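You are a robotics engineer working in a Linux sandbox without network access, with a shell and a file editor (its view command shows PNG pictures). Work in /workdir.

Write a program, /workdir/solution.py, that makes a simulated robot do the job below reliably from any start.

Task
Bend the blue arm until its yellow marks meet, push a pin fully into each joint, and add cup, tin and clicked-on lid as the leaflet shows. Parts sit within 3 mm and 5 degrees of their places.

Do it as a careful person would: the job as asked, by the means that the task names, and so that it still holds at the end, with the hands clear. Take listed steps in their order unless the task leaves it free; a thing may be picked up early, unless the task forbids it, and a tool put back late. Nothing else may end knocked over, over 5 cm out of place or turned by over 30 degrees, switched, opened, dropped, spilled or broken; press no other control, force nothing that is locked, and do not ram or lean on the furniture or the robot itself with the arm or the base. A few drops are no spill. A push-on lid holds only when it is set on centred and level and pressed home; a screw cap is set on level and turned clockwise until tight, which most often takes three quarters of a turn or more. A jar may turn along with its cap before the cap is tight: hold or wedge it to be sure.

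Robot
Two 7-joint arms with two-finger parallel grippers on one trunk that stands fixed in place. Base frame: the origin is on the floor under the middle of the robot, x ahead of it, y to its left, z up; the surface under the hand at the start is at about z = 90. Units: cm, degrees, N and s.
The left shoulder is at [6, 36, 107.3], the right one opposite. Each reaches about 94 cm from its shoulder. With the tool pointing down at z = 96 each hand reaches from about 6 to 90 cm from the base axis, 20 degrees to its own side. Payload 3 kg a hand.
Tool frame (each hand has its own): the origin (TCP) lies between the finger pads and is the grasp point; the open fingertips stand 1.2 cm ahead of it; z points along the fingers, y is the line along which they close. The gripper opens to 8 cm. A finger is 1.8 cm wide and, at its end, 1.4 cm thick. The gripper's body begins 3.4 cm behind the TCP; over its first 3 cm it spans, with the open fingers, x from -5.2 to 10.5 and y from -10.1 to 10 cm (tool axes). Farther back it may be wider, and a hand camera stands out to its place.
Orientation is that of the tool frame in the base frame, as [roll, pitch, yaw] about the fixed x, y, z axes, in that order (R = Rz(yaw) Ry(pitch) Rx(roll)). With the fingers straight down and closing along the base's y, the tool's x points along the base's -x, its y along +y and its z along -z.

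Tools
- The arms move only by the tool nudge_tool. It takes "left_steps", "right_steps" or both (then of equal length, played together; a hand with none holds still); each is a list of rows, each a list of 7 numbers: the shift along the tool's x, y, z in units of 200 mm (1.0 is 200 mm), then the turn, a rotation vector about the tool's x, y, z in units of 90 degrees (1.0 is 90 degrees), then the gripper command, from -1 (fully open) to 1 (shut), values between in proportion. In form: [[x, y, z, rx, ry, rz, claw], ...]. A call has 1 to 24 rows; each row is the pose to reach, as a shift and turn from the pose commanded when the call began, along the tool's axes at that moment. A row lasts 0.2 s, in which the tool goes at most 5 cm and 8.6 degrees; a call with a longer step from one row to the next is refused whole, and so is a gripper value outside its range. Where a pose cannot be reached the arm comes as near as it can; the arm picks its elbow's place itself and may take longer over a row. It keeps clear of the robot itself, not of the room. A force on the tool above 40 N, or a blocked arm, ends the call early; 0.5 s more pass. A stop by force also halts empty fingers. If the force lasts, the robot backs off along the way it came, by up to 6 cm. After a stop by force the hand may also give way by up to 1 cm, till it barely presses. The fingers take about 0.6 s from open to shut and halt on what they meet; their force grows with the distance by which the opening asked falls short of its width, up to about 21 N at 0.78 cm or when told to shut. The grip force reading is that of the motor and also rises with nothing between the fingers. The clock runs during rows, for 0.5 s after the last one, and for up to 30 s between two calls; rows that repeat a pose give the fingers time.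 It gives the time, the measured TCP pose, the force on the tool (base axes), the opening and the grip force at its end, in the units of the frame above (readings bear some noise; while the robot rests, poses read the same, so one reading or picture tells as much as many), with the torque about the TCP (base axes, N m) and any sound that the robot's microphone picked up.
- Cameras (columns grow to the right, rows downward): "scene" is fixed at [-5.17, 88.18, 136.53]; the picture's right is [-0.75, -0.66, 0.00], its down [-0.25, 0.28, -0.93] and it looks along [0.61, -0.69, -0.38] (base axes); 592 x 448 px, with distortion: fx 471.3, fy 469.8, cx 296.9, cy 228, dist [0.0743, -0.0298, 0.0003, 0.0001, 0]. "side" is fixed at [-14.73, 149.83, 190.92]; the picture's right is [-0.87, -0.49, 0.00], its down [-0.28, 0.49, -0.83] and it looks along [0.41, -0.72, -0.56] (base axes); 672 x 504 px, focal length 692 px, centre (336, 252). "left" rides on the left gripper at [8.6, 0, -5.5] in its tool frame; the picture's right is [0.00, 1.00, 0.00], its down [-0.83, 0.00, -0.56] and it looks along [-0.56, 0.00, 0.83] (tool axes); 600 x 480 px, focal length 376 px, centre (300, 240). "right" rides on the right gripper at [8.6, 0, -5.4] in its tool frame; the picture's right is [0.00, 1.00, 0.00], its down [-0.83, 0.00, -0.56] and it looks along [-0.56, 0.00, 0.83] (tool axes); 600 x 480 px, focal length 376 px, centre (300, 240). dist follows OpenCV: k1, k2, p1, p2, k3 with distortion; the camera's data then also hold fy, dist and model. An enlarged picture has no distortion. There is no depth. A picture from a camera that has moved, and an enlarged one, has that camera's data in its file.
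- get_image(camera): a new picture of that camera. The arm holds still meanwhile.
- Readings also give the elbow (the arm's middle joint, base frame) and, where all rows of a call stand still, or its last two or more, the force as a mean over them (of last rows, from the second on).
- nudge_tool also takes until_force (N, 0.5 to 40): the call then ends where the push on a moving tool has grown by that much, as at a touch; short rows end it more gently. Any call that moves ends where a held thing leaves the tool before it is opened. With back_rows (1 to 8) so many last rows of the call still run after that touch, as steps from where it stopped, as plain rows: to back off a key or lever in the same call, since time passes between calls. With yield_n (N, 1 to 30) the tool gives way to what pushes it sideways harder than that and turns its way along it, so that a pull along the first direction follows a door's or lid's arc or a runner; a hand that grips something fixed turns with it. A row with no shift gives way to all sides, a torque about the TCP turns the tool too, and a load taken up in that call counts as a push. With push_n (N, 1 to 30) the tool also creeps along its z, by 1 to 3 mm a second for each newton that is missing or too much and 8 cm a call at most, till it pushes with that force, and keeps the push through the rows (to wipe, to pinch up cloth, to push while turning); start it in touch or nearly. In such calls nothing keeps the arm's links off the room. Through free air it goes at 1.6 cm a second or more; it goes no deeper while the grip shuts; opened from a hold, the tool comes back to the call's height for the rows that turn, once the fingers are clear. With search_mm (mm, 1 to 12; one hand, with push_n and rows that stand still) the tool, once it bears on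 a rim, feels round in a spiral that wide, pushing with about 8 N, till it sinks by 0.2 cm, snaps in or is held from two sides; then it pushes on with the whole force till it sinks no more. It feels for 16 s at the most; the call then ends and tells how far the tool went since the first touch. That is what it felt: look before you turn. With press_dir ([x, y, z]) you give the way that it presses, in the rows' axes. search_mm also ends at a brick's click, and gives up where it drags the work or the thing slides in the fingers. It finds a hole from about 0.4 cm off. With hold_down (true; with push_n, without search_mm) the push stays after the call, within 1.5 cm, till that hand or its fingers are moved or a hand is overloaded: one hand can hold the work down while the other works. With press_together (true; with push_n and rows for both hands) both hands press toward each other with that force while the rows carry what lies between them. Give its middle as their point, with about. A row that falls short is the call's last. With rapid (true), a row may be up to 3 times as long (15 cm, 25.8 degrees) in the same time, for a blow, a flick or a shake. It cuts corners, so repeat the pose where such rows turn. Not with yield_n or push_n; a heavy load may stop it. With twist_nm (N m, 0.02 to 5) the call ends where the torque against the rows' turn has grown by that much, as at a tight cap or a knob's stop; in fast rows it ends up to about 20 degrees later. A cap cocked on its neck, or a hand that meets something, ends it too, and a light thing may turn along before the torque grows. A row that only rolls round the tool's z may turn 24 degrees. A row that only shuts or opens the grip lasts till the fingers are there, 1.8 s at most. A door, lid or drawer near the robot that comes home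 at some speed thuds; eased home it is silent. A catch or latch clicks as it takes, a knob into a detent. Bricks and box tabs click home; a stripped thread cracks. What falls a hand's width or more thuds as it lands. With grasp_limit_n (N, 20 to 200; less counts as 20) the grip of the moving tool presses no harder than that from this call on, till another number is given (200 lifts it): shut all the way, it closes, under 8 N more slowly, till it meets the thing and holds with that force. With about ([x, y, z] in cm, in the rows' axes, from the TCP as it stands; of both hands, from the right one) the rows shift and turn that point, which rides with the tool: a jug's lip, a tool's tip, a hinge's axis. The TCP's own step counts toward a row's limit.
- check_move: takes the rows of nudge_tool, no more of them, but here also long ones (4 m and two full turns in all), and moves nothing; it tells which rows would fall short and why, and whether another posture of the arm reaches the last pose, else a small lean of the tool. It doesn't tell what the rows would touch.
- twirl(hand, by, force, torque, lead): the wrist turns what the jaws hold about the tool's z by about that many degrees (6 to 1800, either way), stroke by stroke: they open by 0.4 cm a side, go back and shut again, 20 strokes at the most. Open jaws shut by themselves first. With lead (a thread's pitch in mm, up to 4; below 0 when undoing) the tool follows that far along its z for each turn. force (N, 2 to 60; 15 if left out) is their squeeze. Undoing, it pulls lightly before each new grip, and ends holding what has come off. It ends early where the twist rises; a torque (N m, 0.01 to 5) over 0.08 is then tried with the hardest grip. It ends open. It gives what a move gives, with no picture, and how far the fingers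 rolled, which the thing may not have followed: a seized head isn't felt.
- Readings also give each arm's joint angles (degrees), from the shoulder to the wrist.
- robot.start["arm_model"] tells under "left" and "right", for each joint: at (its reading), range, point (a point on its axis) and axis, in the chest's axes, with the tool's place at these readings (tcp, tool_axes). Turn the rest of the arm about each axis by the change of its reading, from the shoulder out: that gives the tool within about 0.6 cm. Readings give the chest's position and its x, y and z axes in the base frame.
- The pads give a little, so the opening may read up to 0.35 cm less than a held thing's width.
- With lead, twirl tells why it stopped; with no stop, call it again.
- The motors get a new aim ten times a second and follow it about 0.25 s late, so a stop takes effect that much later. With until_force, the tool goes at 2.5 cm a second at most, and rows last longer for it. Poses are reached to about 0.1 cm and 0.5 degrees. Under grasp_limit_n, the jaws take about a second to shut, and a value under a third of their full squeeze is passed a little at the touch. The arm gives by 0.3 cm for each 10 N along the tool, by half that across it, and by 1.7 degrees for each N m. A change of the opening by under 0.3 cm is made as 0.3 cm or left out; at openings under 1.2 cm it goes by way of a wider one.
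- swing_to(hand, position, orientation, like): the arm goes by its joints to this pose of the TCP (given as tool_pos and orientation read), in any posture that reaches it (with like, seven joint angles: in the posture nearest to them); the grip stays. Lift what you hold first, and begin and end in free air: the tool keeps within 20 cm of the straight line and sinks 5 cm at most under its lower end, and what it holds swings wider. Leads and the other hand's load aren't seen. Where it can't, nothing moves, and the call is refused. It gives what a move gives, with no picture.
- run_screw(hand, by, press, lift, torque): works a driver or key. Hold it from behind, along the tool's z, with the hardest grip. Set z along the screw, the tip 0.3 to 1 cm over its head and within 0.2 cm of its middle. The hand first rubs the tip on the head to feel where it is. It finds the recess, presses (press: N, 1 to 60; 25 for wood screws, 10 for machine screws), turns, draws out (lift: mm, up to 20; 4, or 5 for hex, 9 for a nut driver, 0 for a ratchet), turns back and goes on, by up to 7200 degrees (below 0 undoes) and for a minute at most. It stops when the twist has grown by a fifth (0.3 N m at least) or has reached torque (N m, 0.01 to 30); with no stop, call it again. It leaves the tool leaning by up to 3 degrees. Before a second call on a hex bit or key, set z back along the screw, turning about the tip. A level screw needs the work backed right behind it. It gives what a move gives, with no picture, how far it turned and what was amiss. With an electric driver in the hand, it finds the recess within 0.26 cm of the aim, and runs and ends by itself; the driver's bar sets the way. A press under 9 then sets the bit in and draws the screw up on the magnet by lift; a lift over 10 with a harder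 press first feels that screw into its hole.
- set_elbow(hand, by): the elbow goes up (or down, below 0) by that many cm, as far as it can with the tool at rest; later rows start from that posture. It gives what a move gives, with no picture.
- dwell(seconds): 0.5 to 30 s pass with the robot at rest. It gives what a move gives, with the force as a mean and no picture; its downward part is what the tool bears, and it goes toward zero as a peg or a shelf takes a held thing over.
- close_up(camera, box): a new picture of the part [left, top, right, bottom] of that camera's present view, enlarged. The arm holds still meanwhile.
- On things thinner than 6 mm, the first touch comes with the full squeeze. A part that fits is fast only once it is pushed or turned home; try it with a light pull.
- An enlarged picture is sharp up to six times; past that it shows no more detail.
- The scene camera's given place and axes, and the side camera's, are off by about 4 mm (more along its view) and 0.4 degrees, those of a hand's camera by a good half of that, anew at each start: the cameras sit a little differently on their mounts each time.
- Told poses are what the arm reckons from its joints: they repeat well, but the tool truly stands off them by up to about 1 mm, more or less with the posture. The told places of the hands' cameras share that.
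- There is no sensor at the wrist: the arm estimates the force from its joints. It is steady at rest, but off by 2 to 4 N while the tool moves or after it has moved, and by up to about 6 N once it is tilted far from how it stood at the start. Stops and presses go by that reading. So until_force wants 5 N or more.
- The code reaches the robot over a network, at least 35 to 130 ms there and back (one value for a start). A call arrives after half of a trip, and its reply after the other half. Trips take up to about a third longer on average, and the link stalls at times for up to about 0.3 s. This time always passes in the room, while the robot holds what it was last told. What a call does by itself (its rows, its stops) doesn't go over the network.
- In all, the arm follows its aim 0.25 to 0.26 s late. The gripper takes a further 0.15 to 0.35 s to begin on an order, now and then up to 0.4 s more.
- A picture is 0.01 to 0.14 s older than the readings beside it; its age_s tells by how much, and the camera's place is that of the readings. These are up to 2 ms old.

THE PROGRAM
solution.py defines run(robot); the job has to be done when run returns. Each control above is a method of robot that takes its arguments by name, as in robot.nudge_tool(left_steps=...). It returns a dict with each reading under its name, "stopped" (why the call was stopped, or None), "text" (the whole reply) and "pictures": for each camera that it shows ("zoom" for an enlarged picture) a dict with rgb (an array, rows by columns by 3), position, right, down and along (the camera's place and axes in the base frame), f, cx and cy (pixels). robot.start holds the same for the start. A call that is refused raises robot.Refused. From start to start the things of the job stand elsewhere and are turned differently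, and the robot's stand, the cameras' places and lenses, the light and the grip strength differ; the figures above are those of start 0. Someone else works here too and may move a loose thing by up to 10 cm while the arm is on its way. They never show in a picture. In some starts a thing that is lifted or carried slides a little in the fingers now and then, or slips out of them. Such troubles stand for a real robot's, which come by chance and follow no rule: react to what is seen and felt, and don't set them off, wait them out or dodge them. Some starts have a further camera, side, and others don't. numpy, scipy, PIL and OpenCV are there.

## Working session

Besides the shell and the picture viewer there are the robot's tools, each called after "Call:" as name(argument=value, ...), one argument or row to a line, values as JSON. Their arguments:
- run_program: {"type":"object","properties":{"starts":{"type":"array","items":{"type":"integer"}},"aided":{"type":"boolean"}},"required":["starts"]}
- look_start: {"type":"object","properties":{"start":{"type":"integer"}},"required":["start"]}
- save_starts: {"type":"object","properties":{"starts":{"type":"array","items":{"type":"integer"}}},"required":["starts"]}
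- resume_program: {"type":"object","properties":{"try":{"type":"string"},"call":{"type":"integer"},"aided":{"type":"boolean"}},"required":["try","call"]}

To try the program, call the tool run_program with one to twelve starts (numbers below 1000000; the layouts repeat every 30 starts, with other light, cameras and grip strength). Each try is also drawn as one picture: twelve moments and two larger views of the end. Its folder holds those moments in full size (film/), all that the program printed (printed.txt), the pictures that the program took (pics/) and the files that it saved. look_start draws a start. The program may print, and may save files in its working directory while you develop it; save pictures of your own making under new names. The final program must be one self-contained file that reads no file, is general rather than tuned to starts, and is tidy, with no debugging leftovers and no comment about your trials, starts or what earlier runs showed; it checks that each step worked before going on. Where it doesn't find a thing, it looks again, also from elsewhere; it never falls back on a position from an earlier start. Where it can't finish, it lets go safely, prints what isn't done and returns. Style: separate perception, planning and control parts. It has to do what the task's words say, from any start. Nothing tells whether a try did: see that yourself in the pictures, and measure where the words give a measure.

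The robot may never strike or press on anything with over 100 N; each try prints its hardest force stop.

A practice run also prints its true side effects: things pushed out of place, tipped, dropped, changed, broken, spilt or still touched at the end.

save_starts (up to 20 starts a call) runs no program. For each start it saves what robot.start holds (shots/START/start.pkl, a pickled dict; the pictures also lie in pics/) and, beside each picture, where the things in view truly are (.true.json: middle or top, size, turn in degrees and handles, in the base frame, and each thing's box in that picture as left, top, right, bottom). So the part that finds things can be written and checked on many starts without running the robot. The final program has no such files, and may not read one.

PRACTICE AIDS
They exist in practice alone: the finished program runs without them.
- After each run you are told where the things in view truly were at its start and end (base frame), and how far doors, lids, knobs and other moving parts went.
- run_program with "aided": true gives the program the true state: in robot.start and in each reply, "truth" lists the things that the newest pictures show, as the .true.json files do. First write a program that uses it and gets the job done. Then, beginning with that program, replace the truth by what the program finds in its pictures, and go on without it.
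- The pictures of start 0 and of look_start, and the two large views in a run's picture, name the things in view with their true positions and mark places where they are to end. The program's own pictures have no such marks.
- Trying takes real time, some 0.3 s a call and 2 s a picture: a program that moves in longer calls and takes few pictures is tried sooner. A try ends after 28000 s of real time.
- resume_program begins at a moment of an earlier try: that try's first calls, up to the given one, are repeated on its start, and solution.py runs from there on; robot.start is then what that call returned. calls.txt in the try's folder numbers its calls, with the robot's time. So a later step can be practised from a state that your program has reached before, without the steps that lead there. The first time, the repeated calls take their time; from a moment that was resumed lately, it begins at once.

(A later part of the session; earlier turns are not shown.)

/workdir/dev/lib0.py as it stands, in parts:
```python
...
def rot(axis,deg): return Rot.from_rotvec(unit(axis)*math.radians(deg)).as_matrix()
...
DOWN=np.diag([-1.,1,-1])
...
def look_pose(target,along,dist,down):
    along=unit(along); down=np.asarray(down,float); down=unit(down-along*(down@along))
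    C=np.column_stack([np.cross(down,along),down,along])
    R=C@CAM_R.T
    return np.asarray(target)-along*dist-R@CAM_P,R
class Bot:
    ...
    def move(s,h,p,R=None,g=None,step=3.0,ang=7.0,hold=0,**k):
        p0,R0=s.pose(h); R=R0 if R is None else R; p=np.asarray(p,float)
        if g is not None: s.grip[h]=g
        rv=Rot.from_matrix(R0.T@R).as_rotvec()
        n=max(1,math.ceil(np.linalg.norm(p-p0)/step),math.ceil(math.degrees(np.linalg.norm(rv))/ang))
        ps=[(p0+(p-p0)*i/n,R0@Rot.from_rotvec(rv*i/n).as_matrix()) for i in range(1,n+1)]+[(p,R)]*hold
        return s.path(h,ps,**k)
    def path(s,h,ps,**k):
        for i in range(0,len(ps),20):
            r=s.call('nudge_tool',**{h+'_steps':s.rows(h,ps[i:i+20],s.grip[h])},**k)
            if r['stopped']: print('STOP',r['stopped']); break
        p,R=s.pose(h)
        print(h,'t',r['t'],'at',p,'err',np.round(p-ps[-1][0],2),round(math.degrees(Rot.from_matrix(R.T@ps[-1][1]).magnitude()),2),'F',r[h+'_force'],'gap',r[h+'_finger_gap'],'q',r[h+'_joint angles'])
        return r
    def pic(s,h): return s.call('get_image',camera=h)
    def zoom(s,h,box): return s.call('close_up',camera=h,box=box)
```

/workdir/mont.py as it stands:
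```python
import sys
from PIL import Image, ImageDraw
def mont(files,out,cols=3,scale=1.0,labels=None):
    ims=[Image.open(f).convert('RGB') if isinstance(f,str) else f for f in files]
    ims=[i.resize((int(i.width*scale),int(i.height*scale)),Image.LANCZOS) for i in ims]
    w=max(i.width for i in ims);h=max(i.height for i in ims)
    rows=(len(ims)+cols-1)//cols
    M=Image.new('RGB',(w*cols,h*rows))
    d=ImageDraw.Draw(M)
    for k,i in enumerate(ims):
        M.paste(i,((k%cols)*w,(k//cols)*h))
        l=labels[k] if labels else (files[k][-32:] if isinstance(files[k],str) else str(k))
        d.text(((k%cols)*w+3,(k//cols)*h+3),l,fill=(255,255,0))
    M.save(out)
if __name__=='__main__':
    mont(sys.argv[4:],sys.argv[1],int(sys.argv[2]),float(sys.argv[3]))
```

View /tmp/m.png

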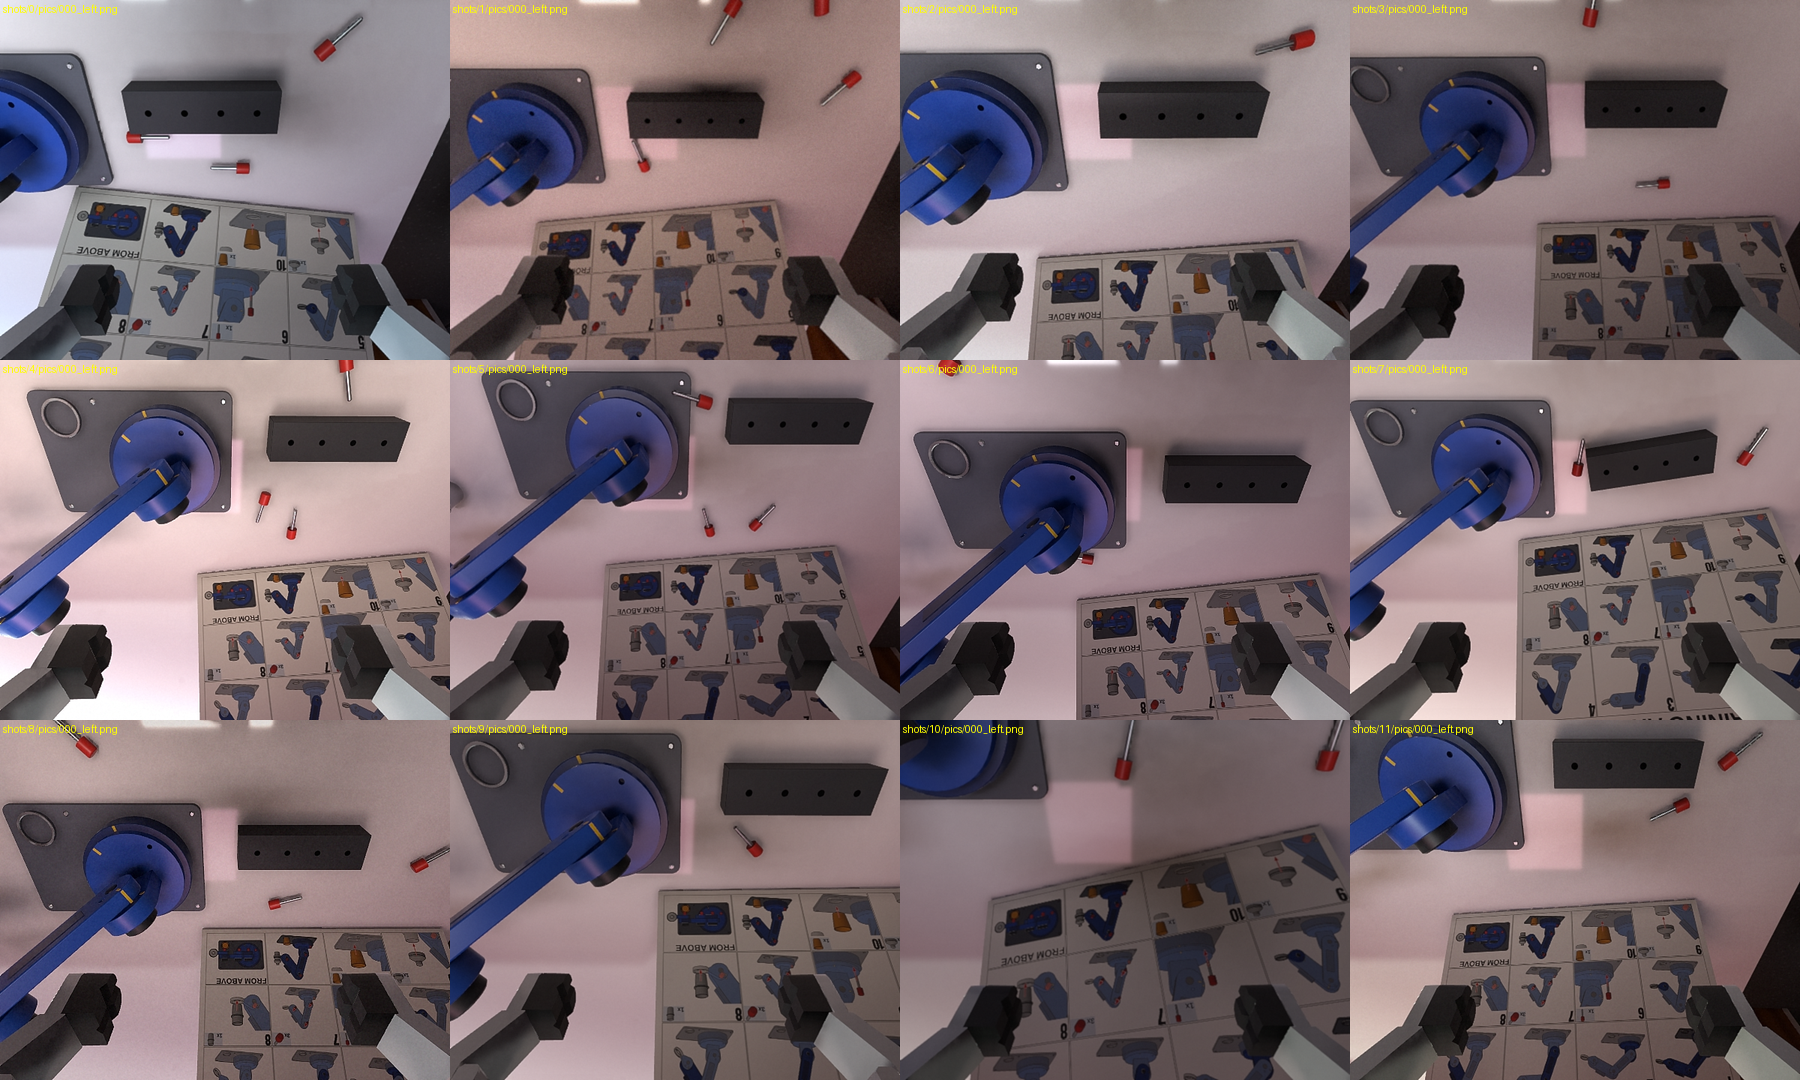

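```bash
cd /workdir; cat > dev/e2.py <<'E'
def run(robot):
    b=Bot(robot)
    O=np.array([63.5,8.5,90])
    b.move('left',[48,35,130]); b.move('right',[45,-30,130])
    def view(h,t,al,d,dn,zooms=()):
        p,R=look_pose(t,al,d,dn); b.move(h,p,R,hold=1); r=b.pic(h)
        for z in zooms: b.zoom(h,z)
    Z3=[[200,160,400,320]];Z2=[[150,120,450,360]]
    b.zoom('right',[60,330,210,450]);b.zoom('right',[390,330,540,450])
    # tin, lid, cup
    for t in ([50.2,-27,93.5],[62.9,-25,91.7],[58.2,-44.5,92.6]):
        view('right',t,[0.05,0,-1],25,[1,0,0],[[240,192,360,288]])
        view('right',t,[0.8,0,-0.5],25,[0,0,1],[[225,180,375,300]])
        b.move('right',[48,-30,120],DOWN)
    view('right',O+[0,-5,3],[0.1,0.2,-1],38,[1,0,0],Z2)
    view('right',O+[10,-18,18],[0.0,0.1,-1],28,[1,0,0],Z2)
    view('right',O+[8,-14,15],[0.2,0.7,-0.5],36,[0.3,0,1],Z2)
    b.move('right',[48,-25,125],DOWN)
    # look at the other hand
    b.move('left',[45,15,118],DOWN)
    view('right',[43,15,122],[0,1,-0.1],28,[0,0,1],Z2)
    b.move('left',[45,15,118],rot(Z,-90)@DOWN)
    b.pic('right');b.zoom('right',[200,100,400,260])
    b.move('left',[45,15,118],rot(Z,-90)@DOWN,g=1,hold=4)
    b.pic('right');b.zoom('right',[200,100,400,260]);b.pic('left')
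    r=robot.check_move(left_steps=[[0,0,0,0,0.9,0,-1],[1,0,0,0,1.5,0,-1],[-5,0,0,0,0,0,-1]]); print(r)
    r=robot.check_move(left_steps=[[0,0,0.1,0,0,0,-1]]); print(r)
E
cat dev/lib0.py dev/e2.py > solution.py
```

```text
(no output)
```

Call:
run_program(
  starts=[1],
)

```text
start 1: the program ran to its end; ended at 50 s after 48 calls; force stops 0; side effects: none; picture: runs/004_start1/film.png
truly, at the start (base frame, cm): red locking pin middle [49.3, 34.1, 90.8], turned -120.0 degrees; red locking pin middle [66.8, 23.2, 90.8], turned 108.0 degrees; red locking pin middle [45.9, 44.4, 90.8], turned 107.0 degrees; red locking pin middle [57.0, 49.9, 90.8], turned -131.0 degrees; small shaker tin middle [50.2, -27.0, 93.5], turned 150.0 degrees; small orange cup middle [58.2, -44.5, 92.6], turned -43.0 degrees; small shaker lid middle [62.9, -25.0, 91.7], turned 82.0 degrees; blue forearm middle [74.1, -7.6, 108.7], turned to -60.0 degrees (shut -90.0, open 15.0); blue wrist middle [75.9, -15.6, 105.1], turned to 45.0 degrees (shut -45.0, open 75.0); blue upper arm middle [65.6, 2.4, 105.8], turned to 30.0 degrees (shut -30.0, open 45.0); pin holder middle [60.0, 31.0, 92.0], turned -90.0 degrees; blue turret middle [64.0, 8.8, 96.9], turned to 30.0 degrees (shut -45.0, open 60.0); leaflet middle [87.7, 25.7, 103.3], turned -83.0 degrees
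truly, at the end (base frame, cm): red locking pin middle [49.3, 34.1, 90.8], turned -120.0 degrees; red locking pin middle [66.8, 23.2, 90.8], turned 108.0 degrees; red locking pin middle [45.9, 44.4, 90.8], turned 107.0 degrees; red locking pin middle [57.0, 49.9, 90.8], turned -131.0 degrees; small shaker tin middle [50.2, -27.0, 93.5], turned 150.0 degrees; small orange cup middle [58.2, -44.5, 92.6], turned -43.0 degrees; small shaker lid middle [62.9, -25.0, 91.7], turned 82.0 degrees; blue upper arm middle [65.6, 2.4, 105.8], turned to 30.0 degrees (shut -30.0, open 45.0); blue turret middle [64.0, 8.8, 96.9], turned to 30.0 degrees (shut -45.0, open 60.0); pin holder middle [60.0, 31.0, 92.0], turned -90.0 degrees; blue forearm middle [74.1, -7.6, 108.7], turned to -60.0 degrees (shut -90.0, open 15.0); blue wrist middle [75.9, -15.6, 105.1], turned to 45.0 degrees (shut -45.0, open 75.0)
truly, parts that move: blue forearm turns from -90 (shut) to 15 (open) degrees: -60 at the start, -60 to -60 on the way, -60 at the end; blue wrist turns from -45 (shut) to 75 (open) degrees: 45 at the start, 45 to 45 on the way, 45 at the end; blue upper arm turns from -30 (shut) to 45 (open) degrees: 30 at the start, 30 to 30 on the way, 30 at the end; blue turret turns from -45 (shut) to 60 (open) degrees: 30 at the start, 30 to 30 on the way, 30 at the end
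0.5] gap 8.0 q [9.4, -24.7, -1.1, 124.9, -0.4, 79.5, 8.2]
right t 14.0 at [ 66.16 -25.07 107.32] err [ 0.01 -0.07 -0.22] 0.28 F [-1.8, -0.6, 0.8] gap 8.0 q [9.0, 35.4, -0.5, 65.0, 4.8, 110.8, 9.0]
right t 16.8 at [ 51.72 -24.98 103.49] err [-0.05  0.02  0.07] 0.31 F [0.4, -0.9, 1.1] gap 8.0 q [10.2, -19.0, 3.7, 152.8, -10.4, 23.5, 22.6]
right t 19.0 at [ 48.01 -29.94 120.03] err [0.01 0.06 0.03] 0.37 F [0.0, -0.2, 0.6] gap 8.0 q [14.0, -24.7, -4.7, 124.9, -2.1, 79.6, 10.4]
right t 21.4 at [ 61.41 -44.47 108.36] err [-0.04  0.03 -0.08] 0.34 F [0.5, -0.5, 0.4] gap 8.0 q [4.6, 23.8, -14.7, 82.6, 0.2, 105.4, -10.6]
right t 24.2 at [ 47.13 -44.45 104.36] err [0.06 0.05 0.04] 0.19 F [0.4, -1.4, 1.5] gap 8.0 q [2.1, -31.1, -16.3, 161.0, -6.6, 25.8, -8.3]
right t 26.8 at [ 47.91 -30.02 120.06] err [-0.09 -0.02  0.06] 0.14 F [-0.3, -0.4, -0.1] gap 8.0 q [10.4, -24.8, -1.8, 125.0, -0.9, 79.7, 8.9]
right t 29.8 at [ 62.8   -5.38 121.2 ] err [-1.92 -3.21 -0.15] 3.48 F [0.3, -0.8, 0.1] gap 8.0 q [18.7, 47.5, 8.3, 25.2, 15.9, 126.2, 29.9]
right t 31.0 at [ 62.85  -5.46 121.18] err [-14.69   5.9   -5.38] 9.92 F [0.5, -0.8, 0.4] gap 8.0 q [18.5, 47.2, 8.4, 25.7, 15.9, 126.0, 29.8]
right t 34.3 at [ 67.24 -24.97 123.22] err [-0.04 -0.08 -0.03] 0.22 F [0.8, 0.2, 1.2] gap 8.0 q [-2.9, 12.9, 6.1, 80.2, 23.4, 89.8, -58.3]
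right t 37.3 at [ 48.01 -24.95 125.01] err [0.01 0.05 0.01] 0.41 F [1.7, -0.3, 1.5] gap 8.0 q [-2.3, -22.8, 13.5, 115.3, 5.3, 87.0, 10.3]
left t 39.5 at [ 44.99  15.   117.97] err [-0.01  0.   -0.03] 0.22 F [0.7, 0.7, 0.8] gap 8.0 q [10.8, -22.0, 14.9, 124.8, 5.6, 76.8, 23.4]
right t 43.4 at [ 42.95  -3.16 127.76] err [-0.05 -0.   -0.12] 0.14 F [0.9, -1.5, 2.2] gap 8.0 q [33.7, -26.7, -3.3, 128.1, 48.5, 59.1, -78.5]
left t 47.0 at [ 44.99  14.96 117.97] err [-0.01 -0.04 -0.03] 0.24 F [0.0, -0.9, -1.6] gap 8.0 q [24.4, -21.2, 3.4, 124.8, 1.2, 76.5, -63.0]
left t 49.0 at [ 45.01  15.01 118.02] err [0.01 0.01 0.02] 0.0 F [-0.4, -1.9, -0.8] gap 0.0 q [24.3, -21.3, 3.4, 124.8, 1.3, 76.5, -62.9]
{'stopped': None, 'text': 'left hand would fall short: row 1, 2, 3 (row 1: the arm would meet the other arm; short by 0.0 cm and 43.0 degrees; no clear posture reaches the last pose from here)', 'left hand would fall short': 'row 1, 2, 3 (row 1: the arm would meet the other arm; short by 0.0 cm and 43.0 degrees; no clear posture reaches the last pose from here)', 'pictures': {}}
{'stopped': None, 'text': 'every row is in reach', 'every row is in reach': '', 'pictures': {}}
```

```bash
cd /workdir; cd runs/004_start1/pics; ls *.png | tr '\n' ' '; python3 /workdir/mont.py /tmp/m.png 3 1 $(ls *zoom.png | head -9);  python3 /workdir/mont.py /tmp/m2.png 3 1 $(ls *.png | tail -11)
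```

```text
000_left.png 000_right.png 000_scene.png 000_side.png 003_zoom.png 004_zoom.png 007_right.png 008_zoom.png 010_right.png 011_zoom.png 015_right.png 016_zoom.png 018_right.png 019_zoom.png 023_right.png 024_zoom.png 026_right.png 027_zoom.png 031_right.png 032_zoom.png 034_right.png 035_zoom.png 038_right.png 039_zoom.png 044_right.png 045_zoom.png 048_right.png 049_zoom.png 051_right.png 052_zoom.png 053_left.png 
```

View /tmp/m.png

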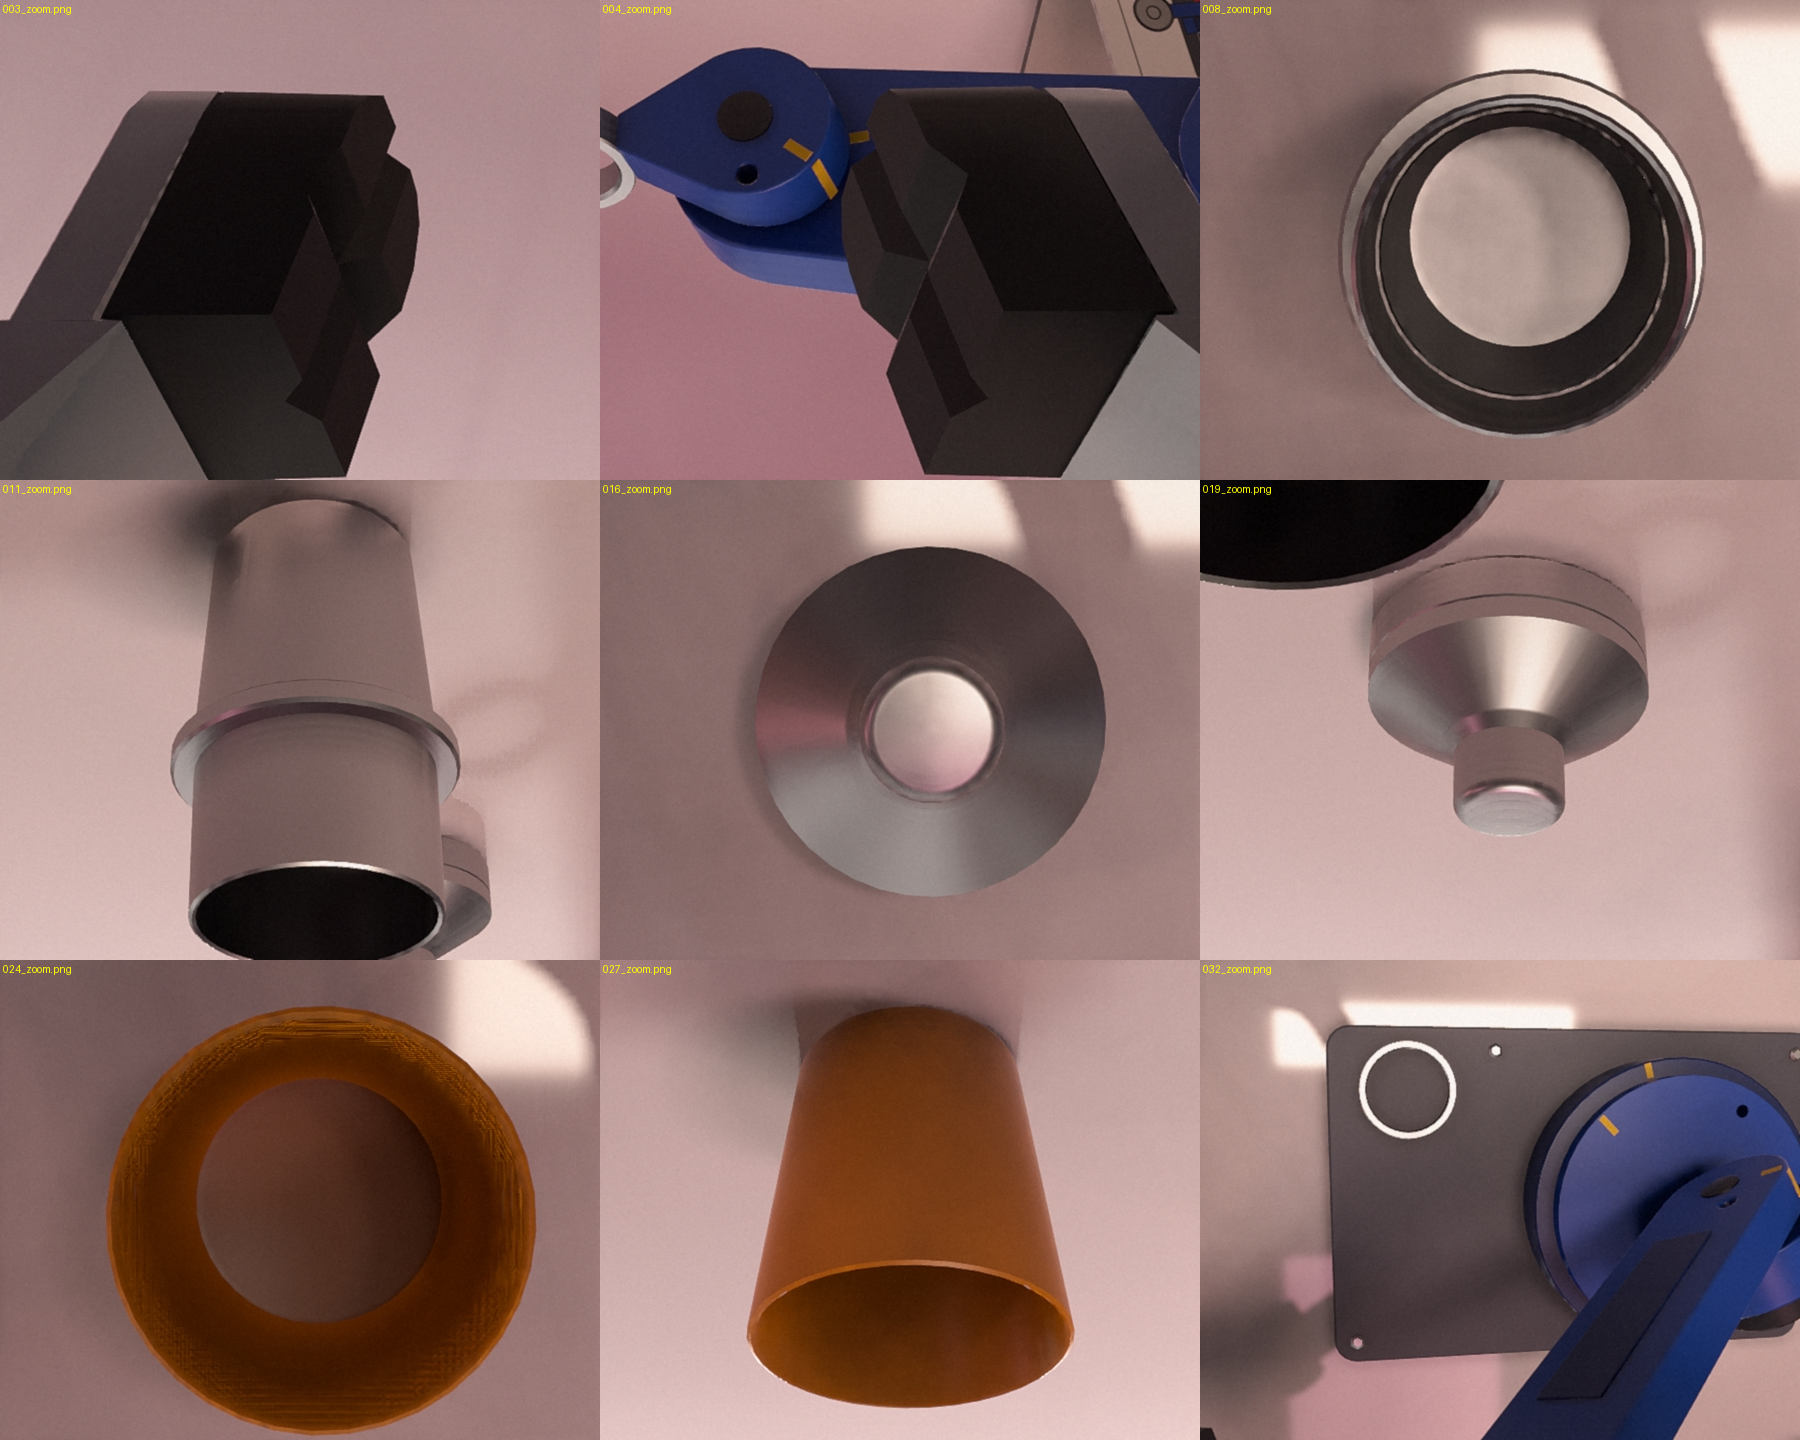

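View /tmp/m2.png

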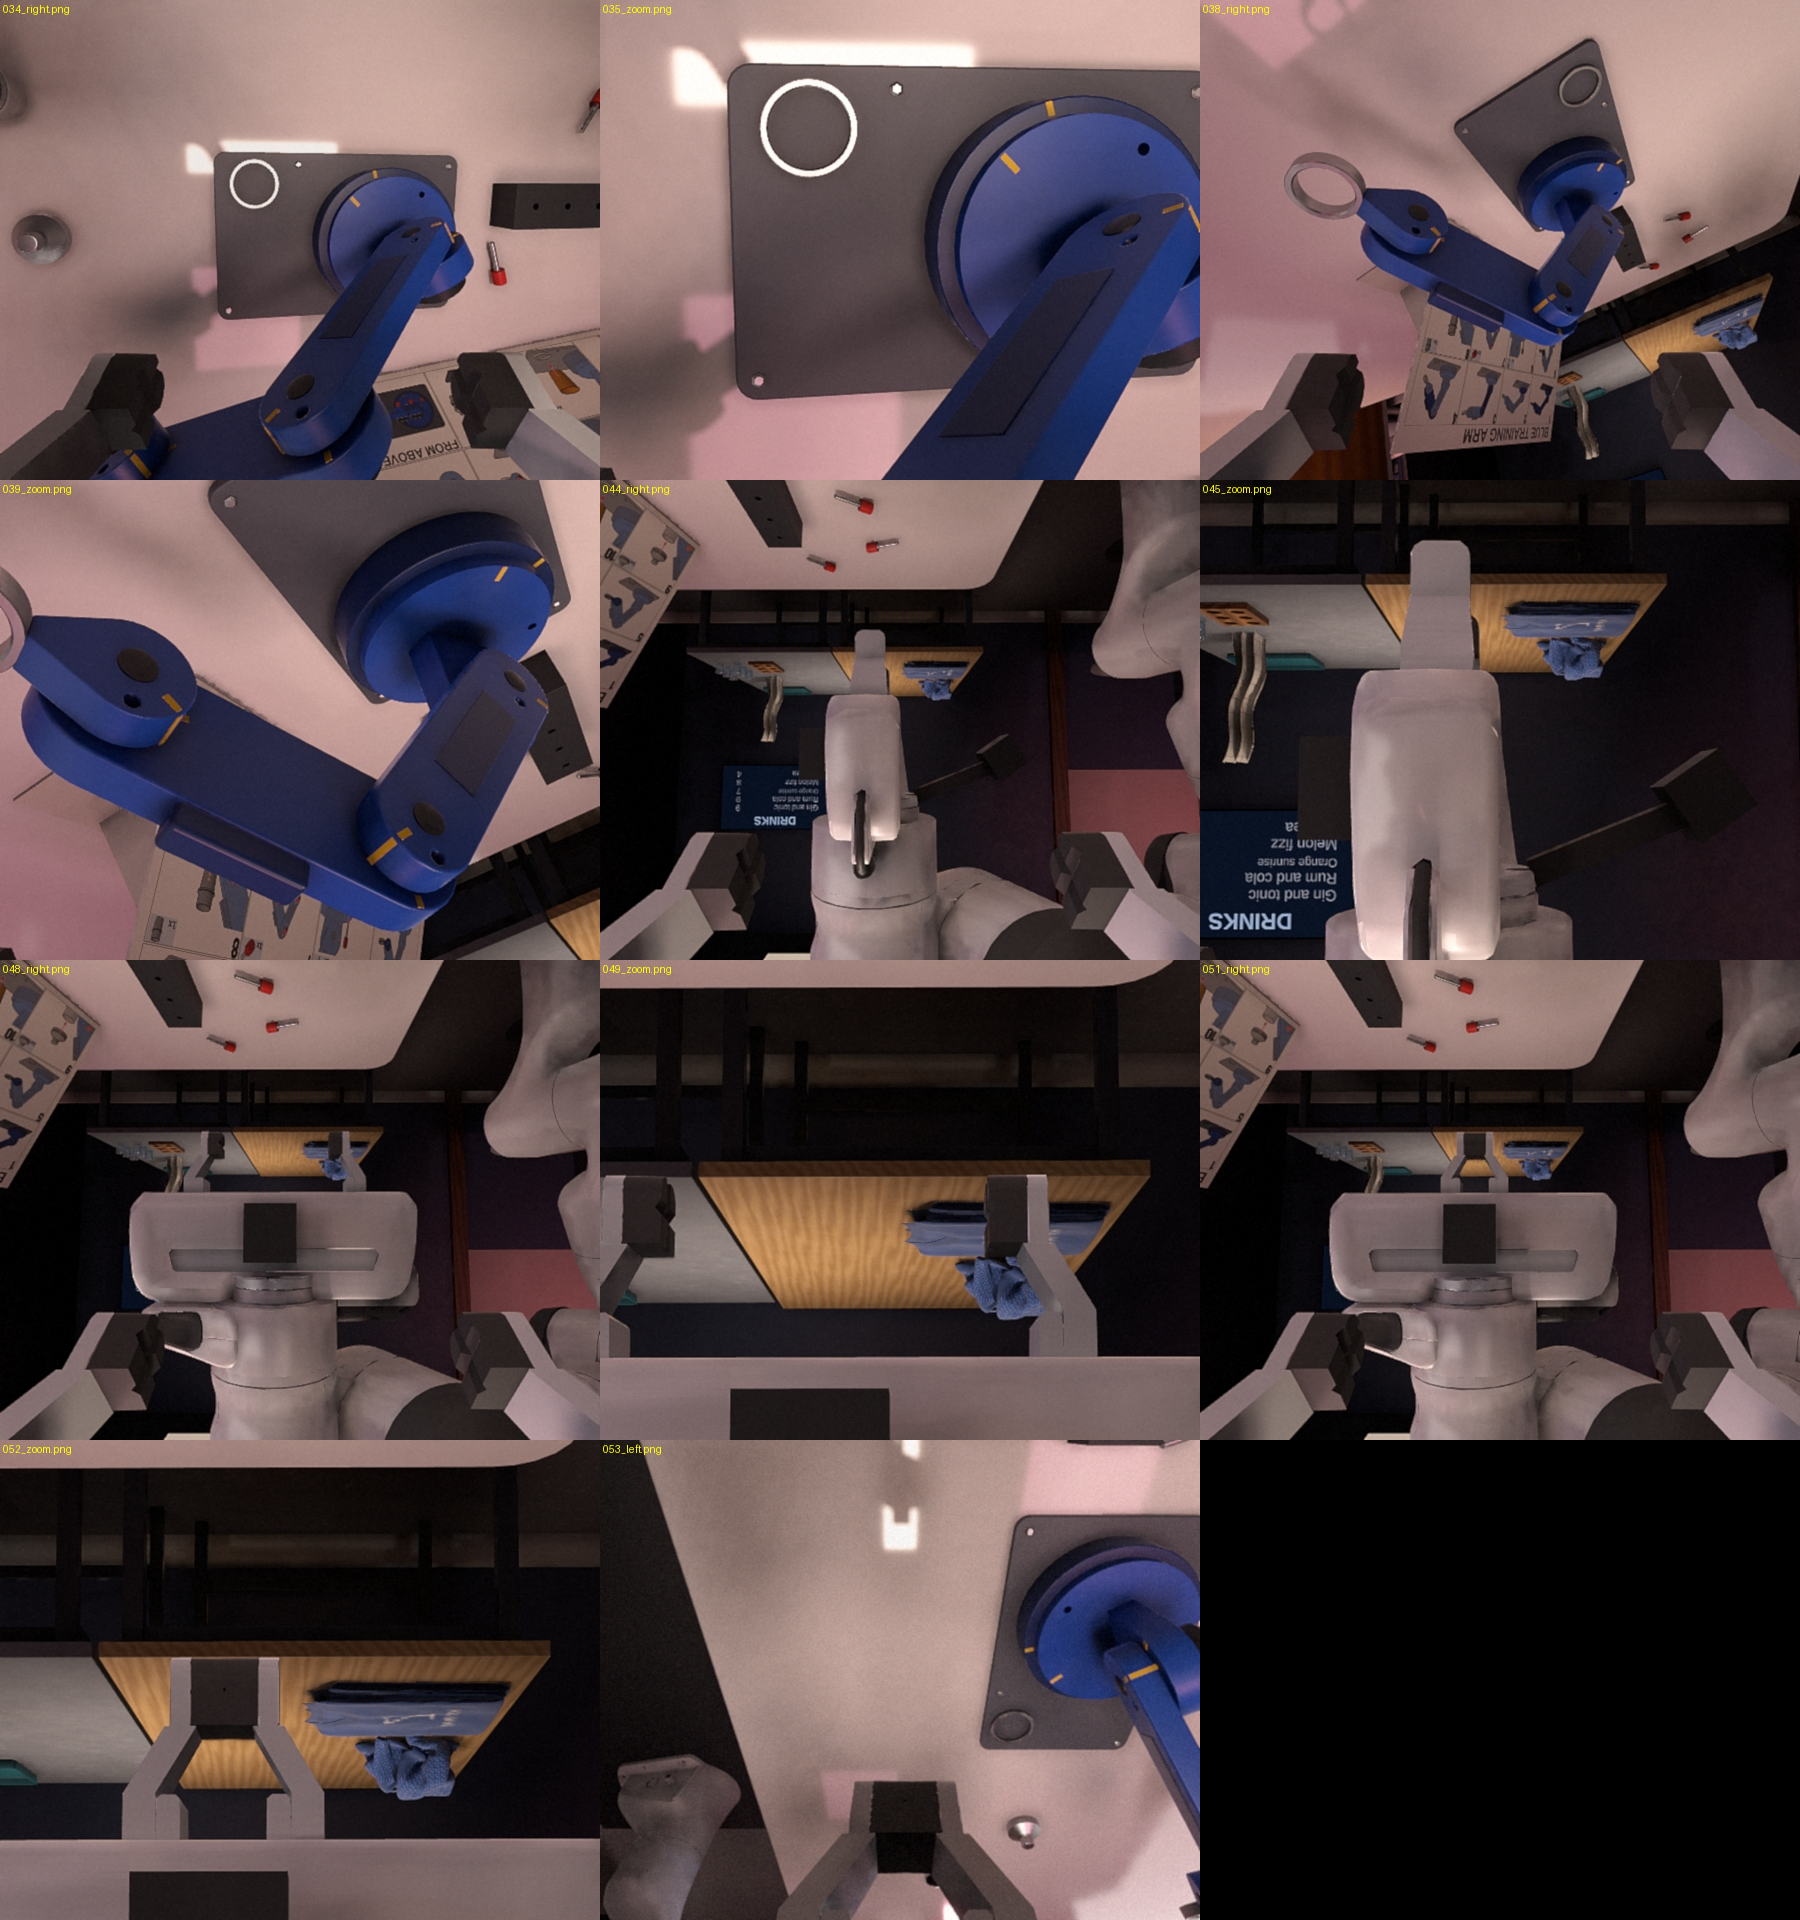

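```bash
cd /workdir; cat > dev/util.py <<'E'
import json,numpy as np,cv2,glob,os,sys
from PIL import Image
sys.path.insert(0,'/workdir')
from mont import mont
def load(f):
    f=f[:-4] if f.endswith('.png') else f
    d=json.load(open(f+'.json'))
    for k in ('position','right','down','along','dist'):
        if k in d: d[k]=np.array(d[k],float)
    d['rgb']=np.array(Image.open(f+'.png').convert('RGB'))
    return d
E
cat > dev/ba0.py <<'E'
from util import *
from lib0 import *
from scipy.optimize import least_squares
A='/workdir/runs/003_start1/pics/';B='/workdir/runs/004_start1/pics/'
obs={A+'022_zoom':dict(wc=(124,165),wh=(107,196),wm=(145,192),fwm=(189,203),ec=(413,268),eh=(409,307),em=(370,285),fem=(408,355)),
A+'025_zoom':dict(wc=(83,171),wh=(71,221),wm=(115,216),fwm=(170,188),ec=(432,335),eh=(422,384),em=(382,356),fem=(416,406)),
A+'029_zoom':dict(sc=(309,248),sh=(292,297),sm=(355,287),cm=(390,267),tm=(262,73),bm=(367,24),th=(437,96)),
A+'032_zoom':dict(wc=(301,265),wh=(281,335),wm=(346,329),fwm=(404,281)),
B+'032_zoom':dict(bm=(449,110),tm=(409,165),th=(542,151),sc=(519,226),ring=(207,129),s1=(295,90),s2=(157,382)),
B+'039_zoom':dict(wc=(138,184),wh=(132,221),wm=(172,223),ec=(428,339),eh=(437,378),em=(402,355),fem=(420,422),sc=(515,201),sh=(521,222),sm=(541,223),tm=(501,93),bm=(539,82),th=(532,146),s2=(230,23),s3=(556,123)),
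A+'021_right':dict(sc=(476,164),tm=(457,103),bm=(490,86),th=(507,126),s1=(440,28),s2=(297,115),s3=(549,100),ring=(391,23),wring=(147,199),ec=(355,254),wc=(211,202)),
A+'028_right':dict(sc=(304,243),ring=(129,42),s1=(229,44),s2=(74,122),s3=(447,113),cm=(345,253)),
A+'024_right':dict(sc=(546,135),sh=(536,160),sm=(569,156),ec=(365,287),wc=(191,205),cm=(585,146)),
B+'034_right':dict(ec=(300,388),eh=(302,412),sc=(410,232),s3=(448,166),fem=(328,456),s1=(298,164),s2=(228,310)),
B+'038_right':dict(wring=(124,187),ring=(380,86),s1=(404,104)),
}
names=sorted({k for o in obs.values() for k in o})
cams={f:load(f) for f in obs}
def proj(c,m,P):
    R=np.column_stack([c['right'],c['down'],c['along']]); p=c['position']+R@m[:3]; R=R@Rot.from_rotvec(m[3:]).as_matrix()
    q=(P-p)@R; return c['f']*q[:2]/q[2]+[c['cx']-.5,c['cy']-.5]
def res(x):
    m=x[:6];P=dict(zip(names,x[6:].reshape(-1,3)))
    r=[(proj(cams[f],m,P[k])-uv)*376/cams[f]['f'] for f,o in obs.items() for k,uv in o.items()]
    return np.r_[np.concatenate(r),m[:3]/.25*.5,m[3:]/.005*.5]
x0=np.r_[np.zeros(6),np.tile([65,0,100.],len(names))]
s=least_squares(res,x0,loss='soft_l1');print(s.x[:3],np.degrees(s.x[3:6]),np.std(s.fun))
P=dict(zip(names,s.x[6:].reshape(-1,3)));O=np.array([63.5,8.5,90])
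Rt=rot(Z,30)
sh=np.array([0,0,10.5]);el=sh+17*np.array([0,-np.cos(np.radians(40)),np.sin(np.radians(40))]);wr=el+14*np.array([0,-np.cos(np.radians(25)),-np.sin(np.radians(25))])
fr={'b':(np.eye(3),np.zeros(3)),'t':(Rt,np.zeros(3)),'tp':(Rt,Rt@sh),'u':(Rt@rot(X,30),Rt@sh),'ue':(Rt@rot(X,30),Rt@el),'f':(Rt@rot(X,-30),Rt@el),'fw':(Rt@rot(X,-30),Rt@wr),'w':(Rt@rot(X,15),Rt@wr)}
own=dict(bm='b',ring='b',s1='b',s2='b',s3='b',tm='t',th='t',cm='tp',sc='u',sh='u',sm='u',ec='ue',eh='ue',em='ue',fem='f',fwm='fw',wc='w',wh='w',wm='w',wring='w')
for k in own:
    R,o=fr[own[k]];q=R.T@(P[k]-O-o)
    a,b=(q[0],q[1]) if own[k] in 'bt' else (q[1],q[2])
    print(k,q.round(2),'r %.2f ang %.1f'%(np.hypot(a,b),np.degrees(np.arctan2(b,a))))
E
cd dev; python3 ba0.py
```

```text
[-0.08193926  0.02270241  0.10740799] [ 0.10491541 -0.32517754  0.07289583] 0.5638263402255436
bm [-6.9  -1.74  3.91] r 7.12 ang -165.8
ring [ -5.92 -13.48   1.17] r 14.72 ang -113.7
s1 [-7.87 -8.91  0.92] r 11.89 ang -131.4
s2 [  7.29 -16.23   0.99] r 17.79 ang -65.8
s3 [-7.98  7.75  1.03] r 11.13 ang 135.8
tm [-5.75 -1.42  5.12] r 5.93 ang -166.1
th [-2.95  4.81  5.1 ] r 5.64 ang 121.5
cm [-1.9   3.12  0.77] r 3.22 ang 13.8
sc [-2.26  0.12  0.  ] r 0.12 ang 0.6
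sh [-2.13  0.47  1.88] r 1.94 ang 76.0
sm [-2.14  2.32  0.43] r 2.35 ang 10.4
ec [-2.17  0.15  0.08] r 0.17 ang 27.0
eh [-2.1   0.81  1.8 ] r 1.98 ang 65.7
em [-2.11 -1.    1.66] r 1.94 ang 121.0
fem [-0.26 -1.66  2.63] r 3.11 ang 122.2
fwm [-0.35  2.21  2.06] r 3.03 ang 43.0
wc [-2.32  0.13  0.13] r 0.19 ang 43.4
wh [-2.19  0.14  2.02] r 2.03 ang 86.1
wm [-2.25  1.68  1.43] r 2.21 ang 40.3
wring [-1.42 -6.54  0.44] r 6.55 ang 176.2
```

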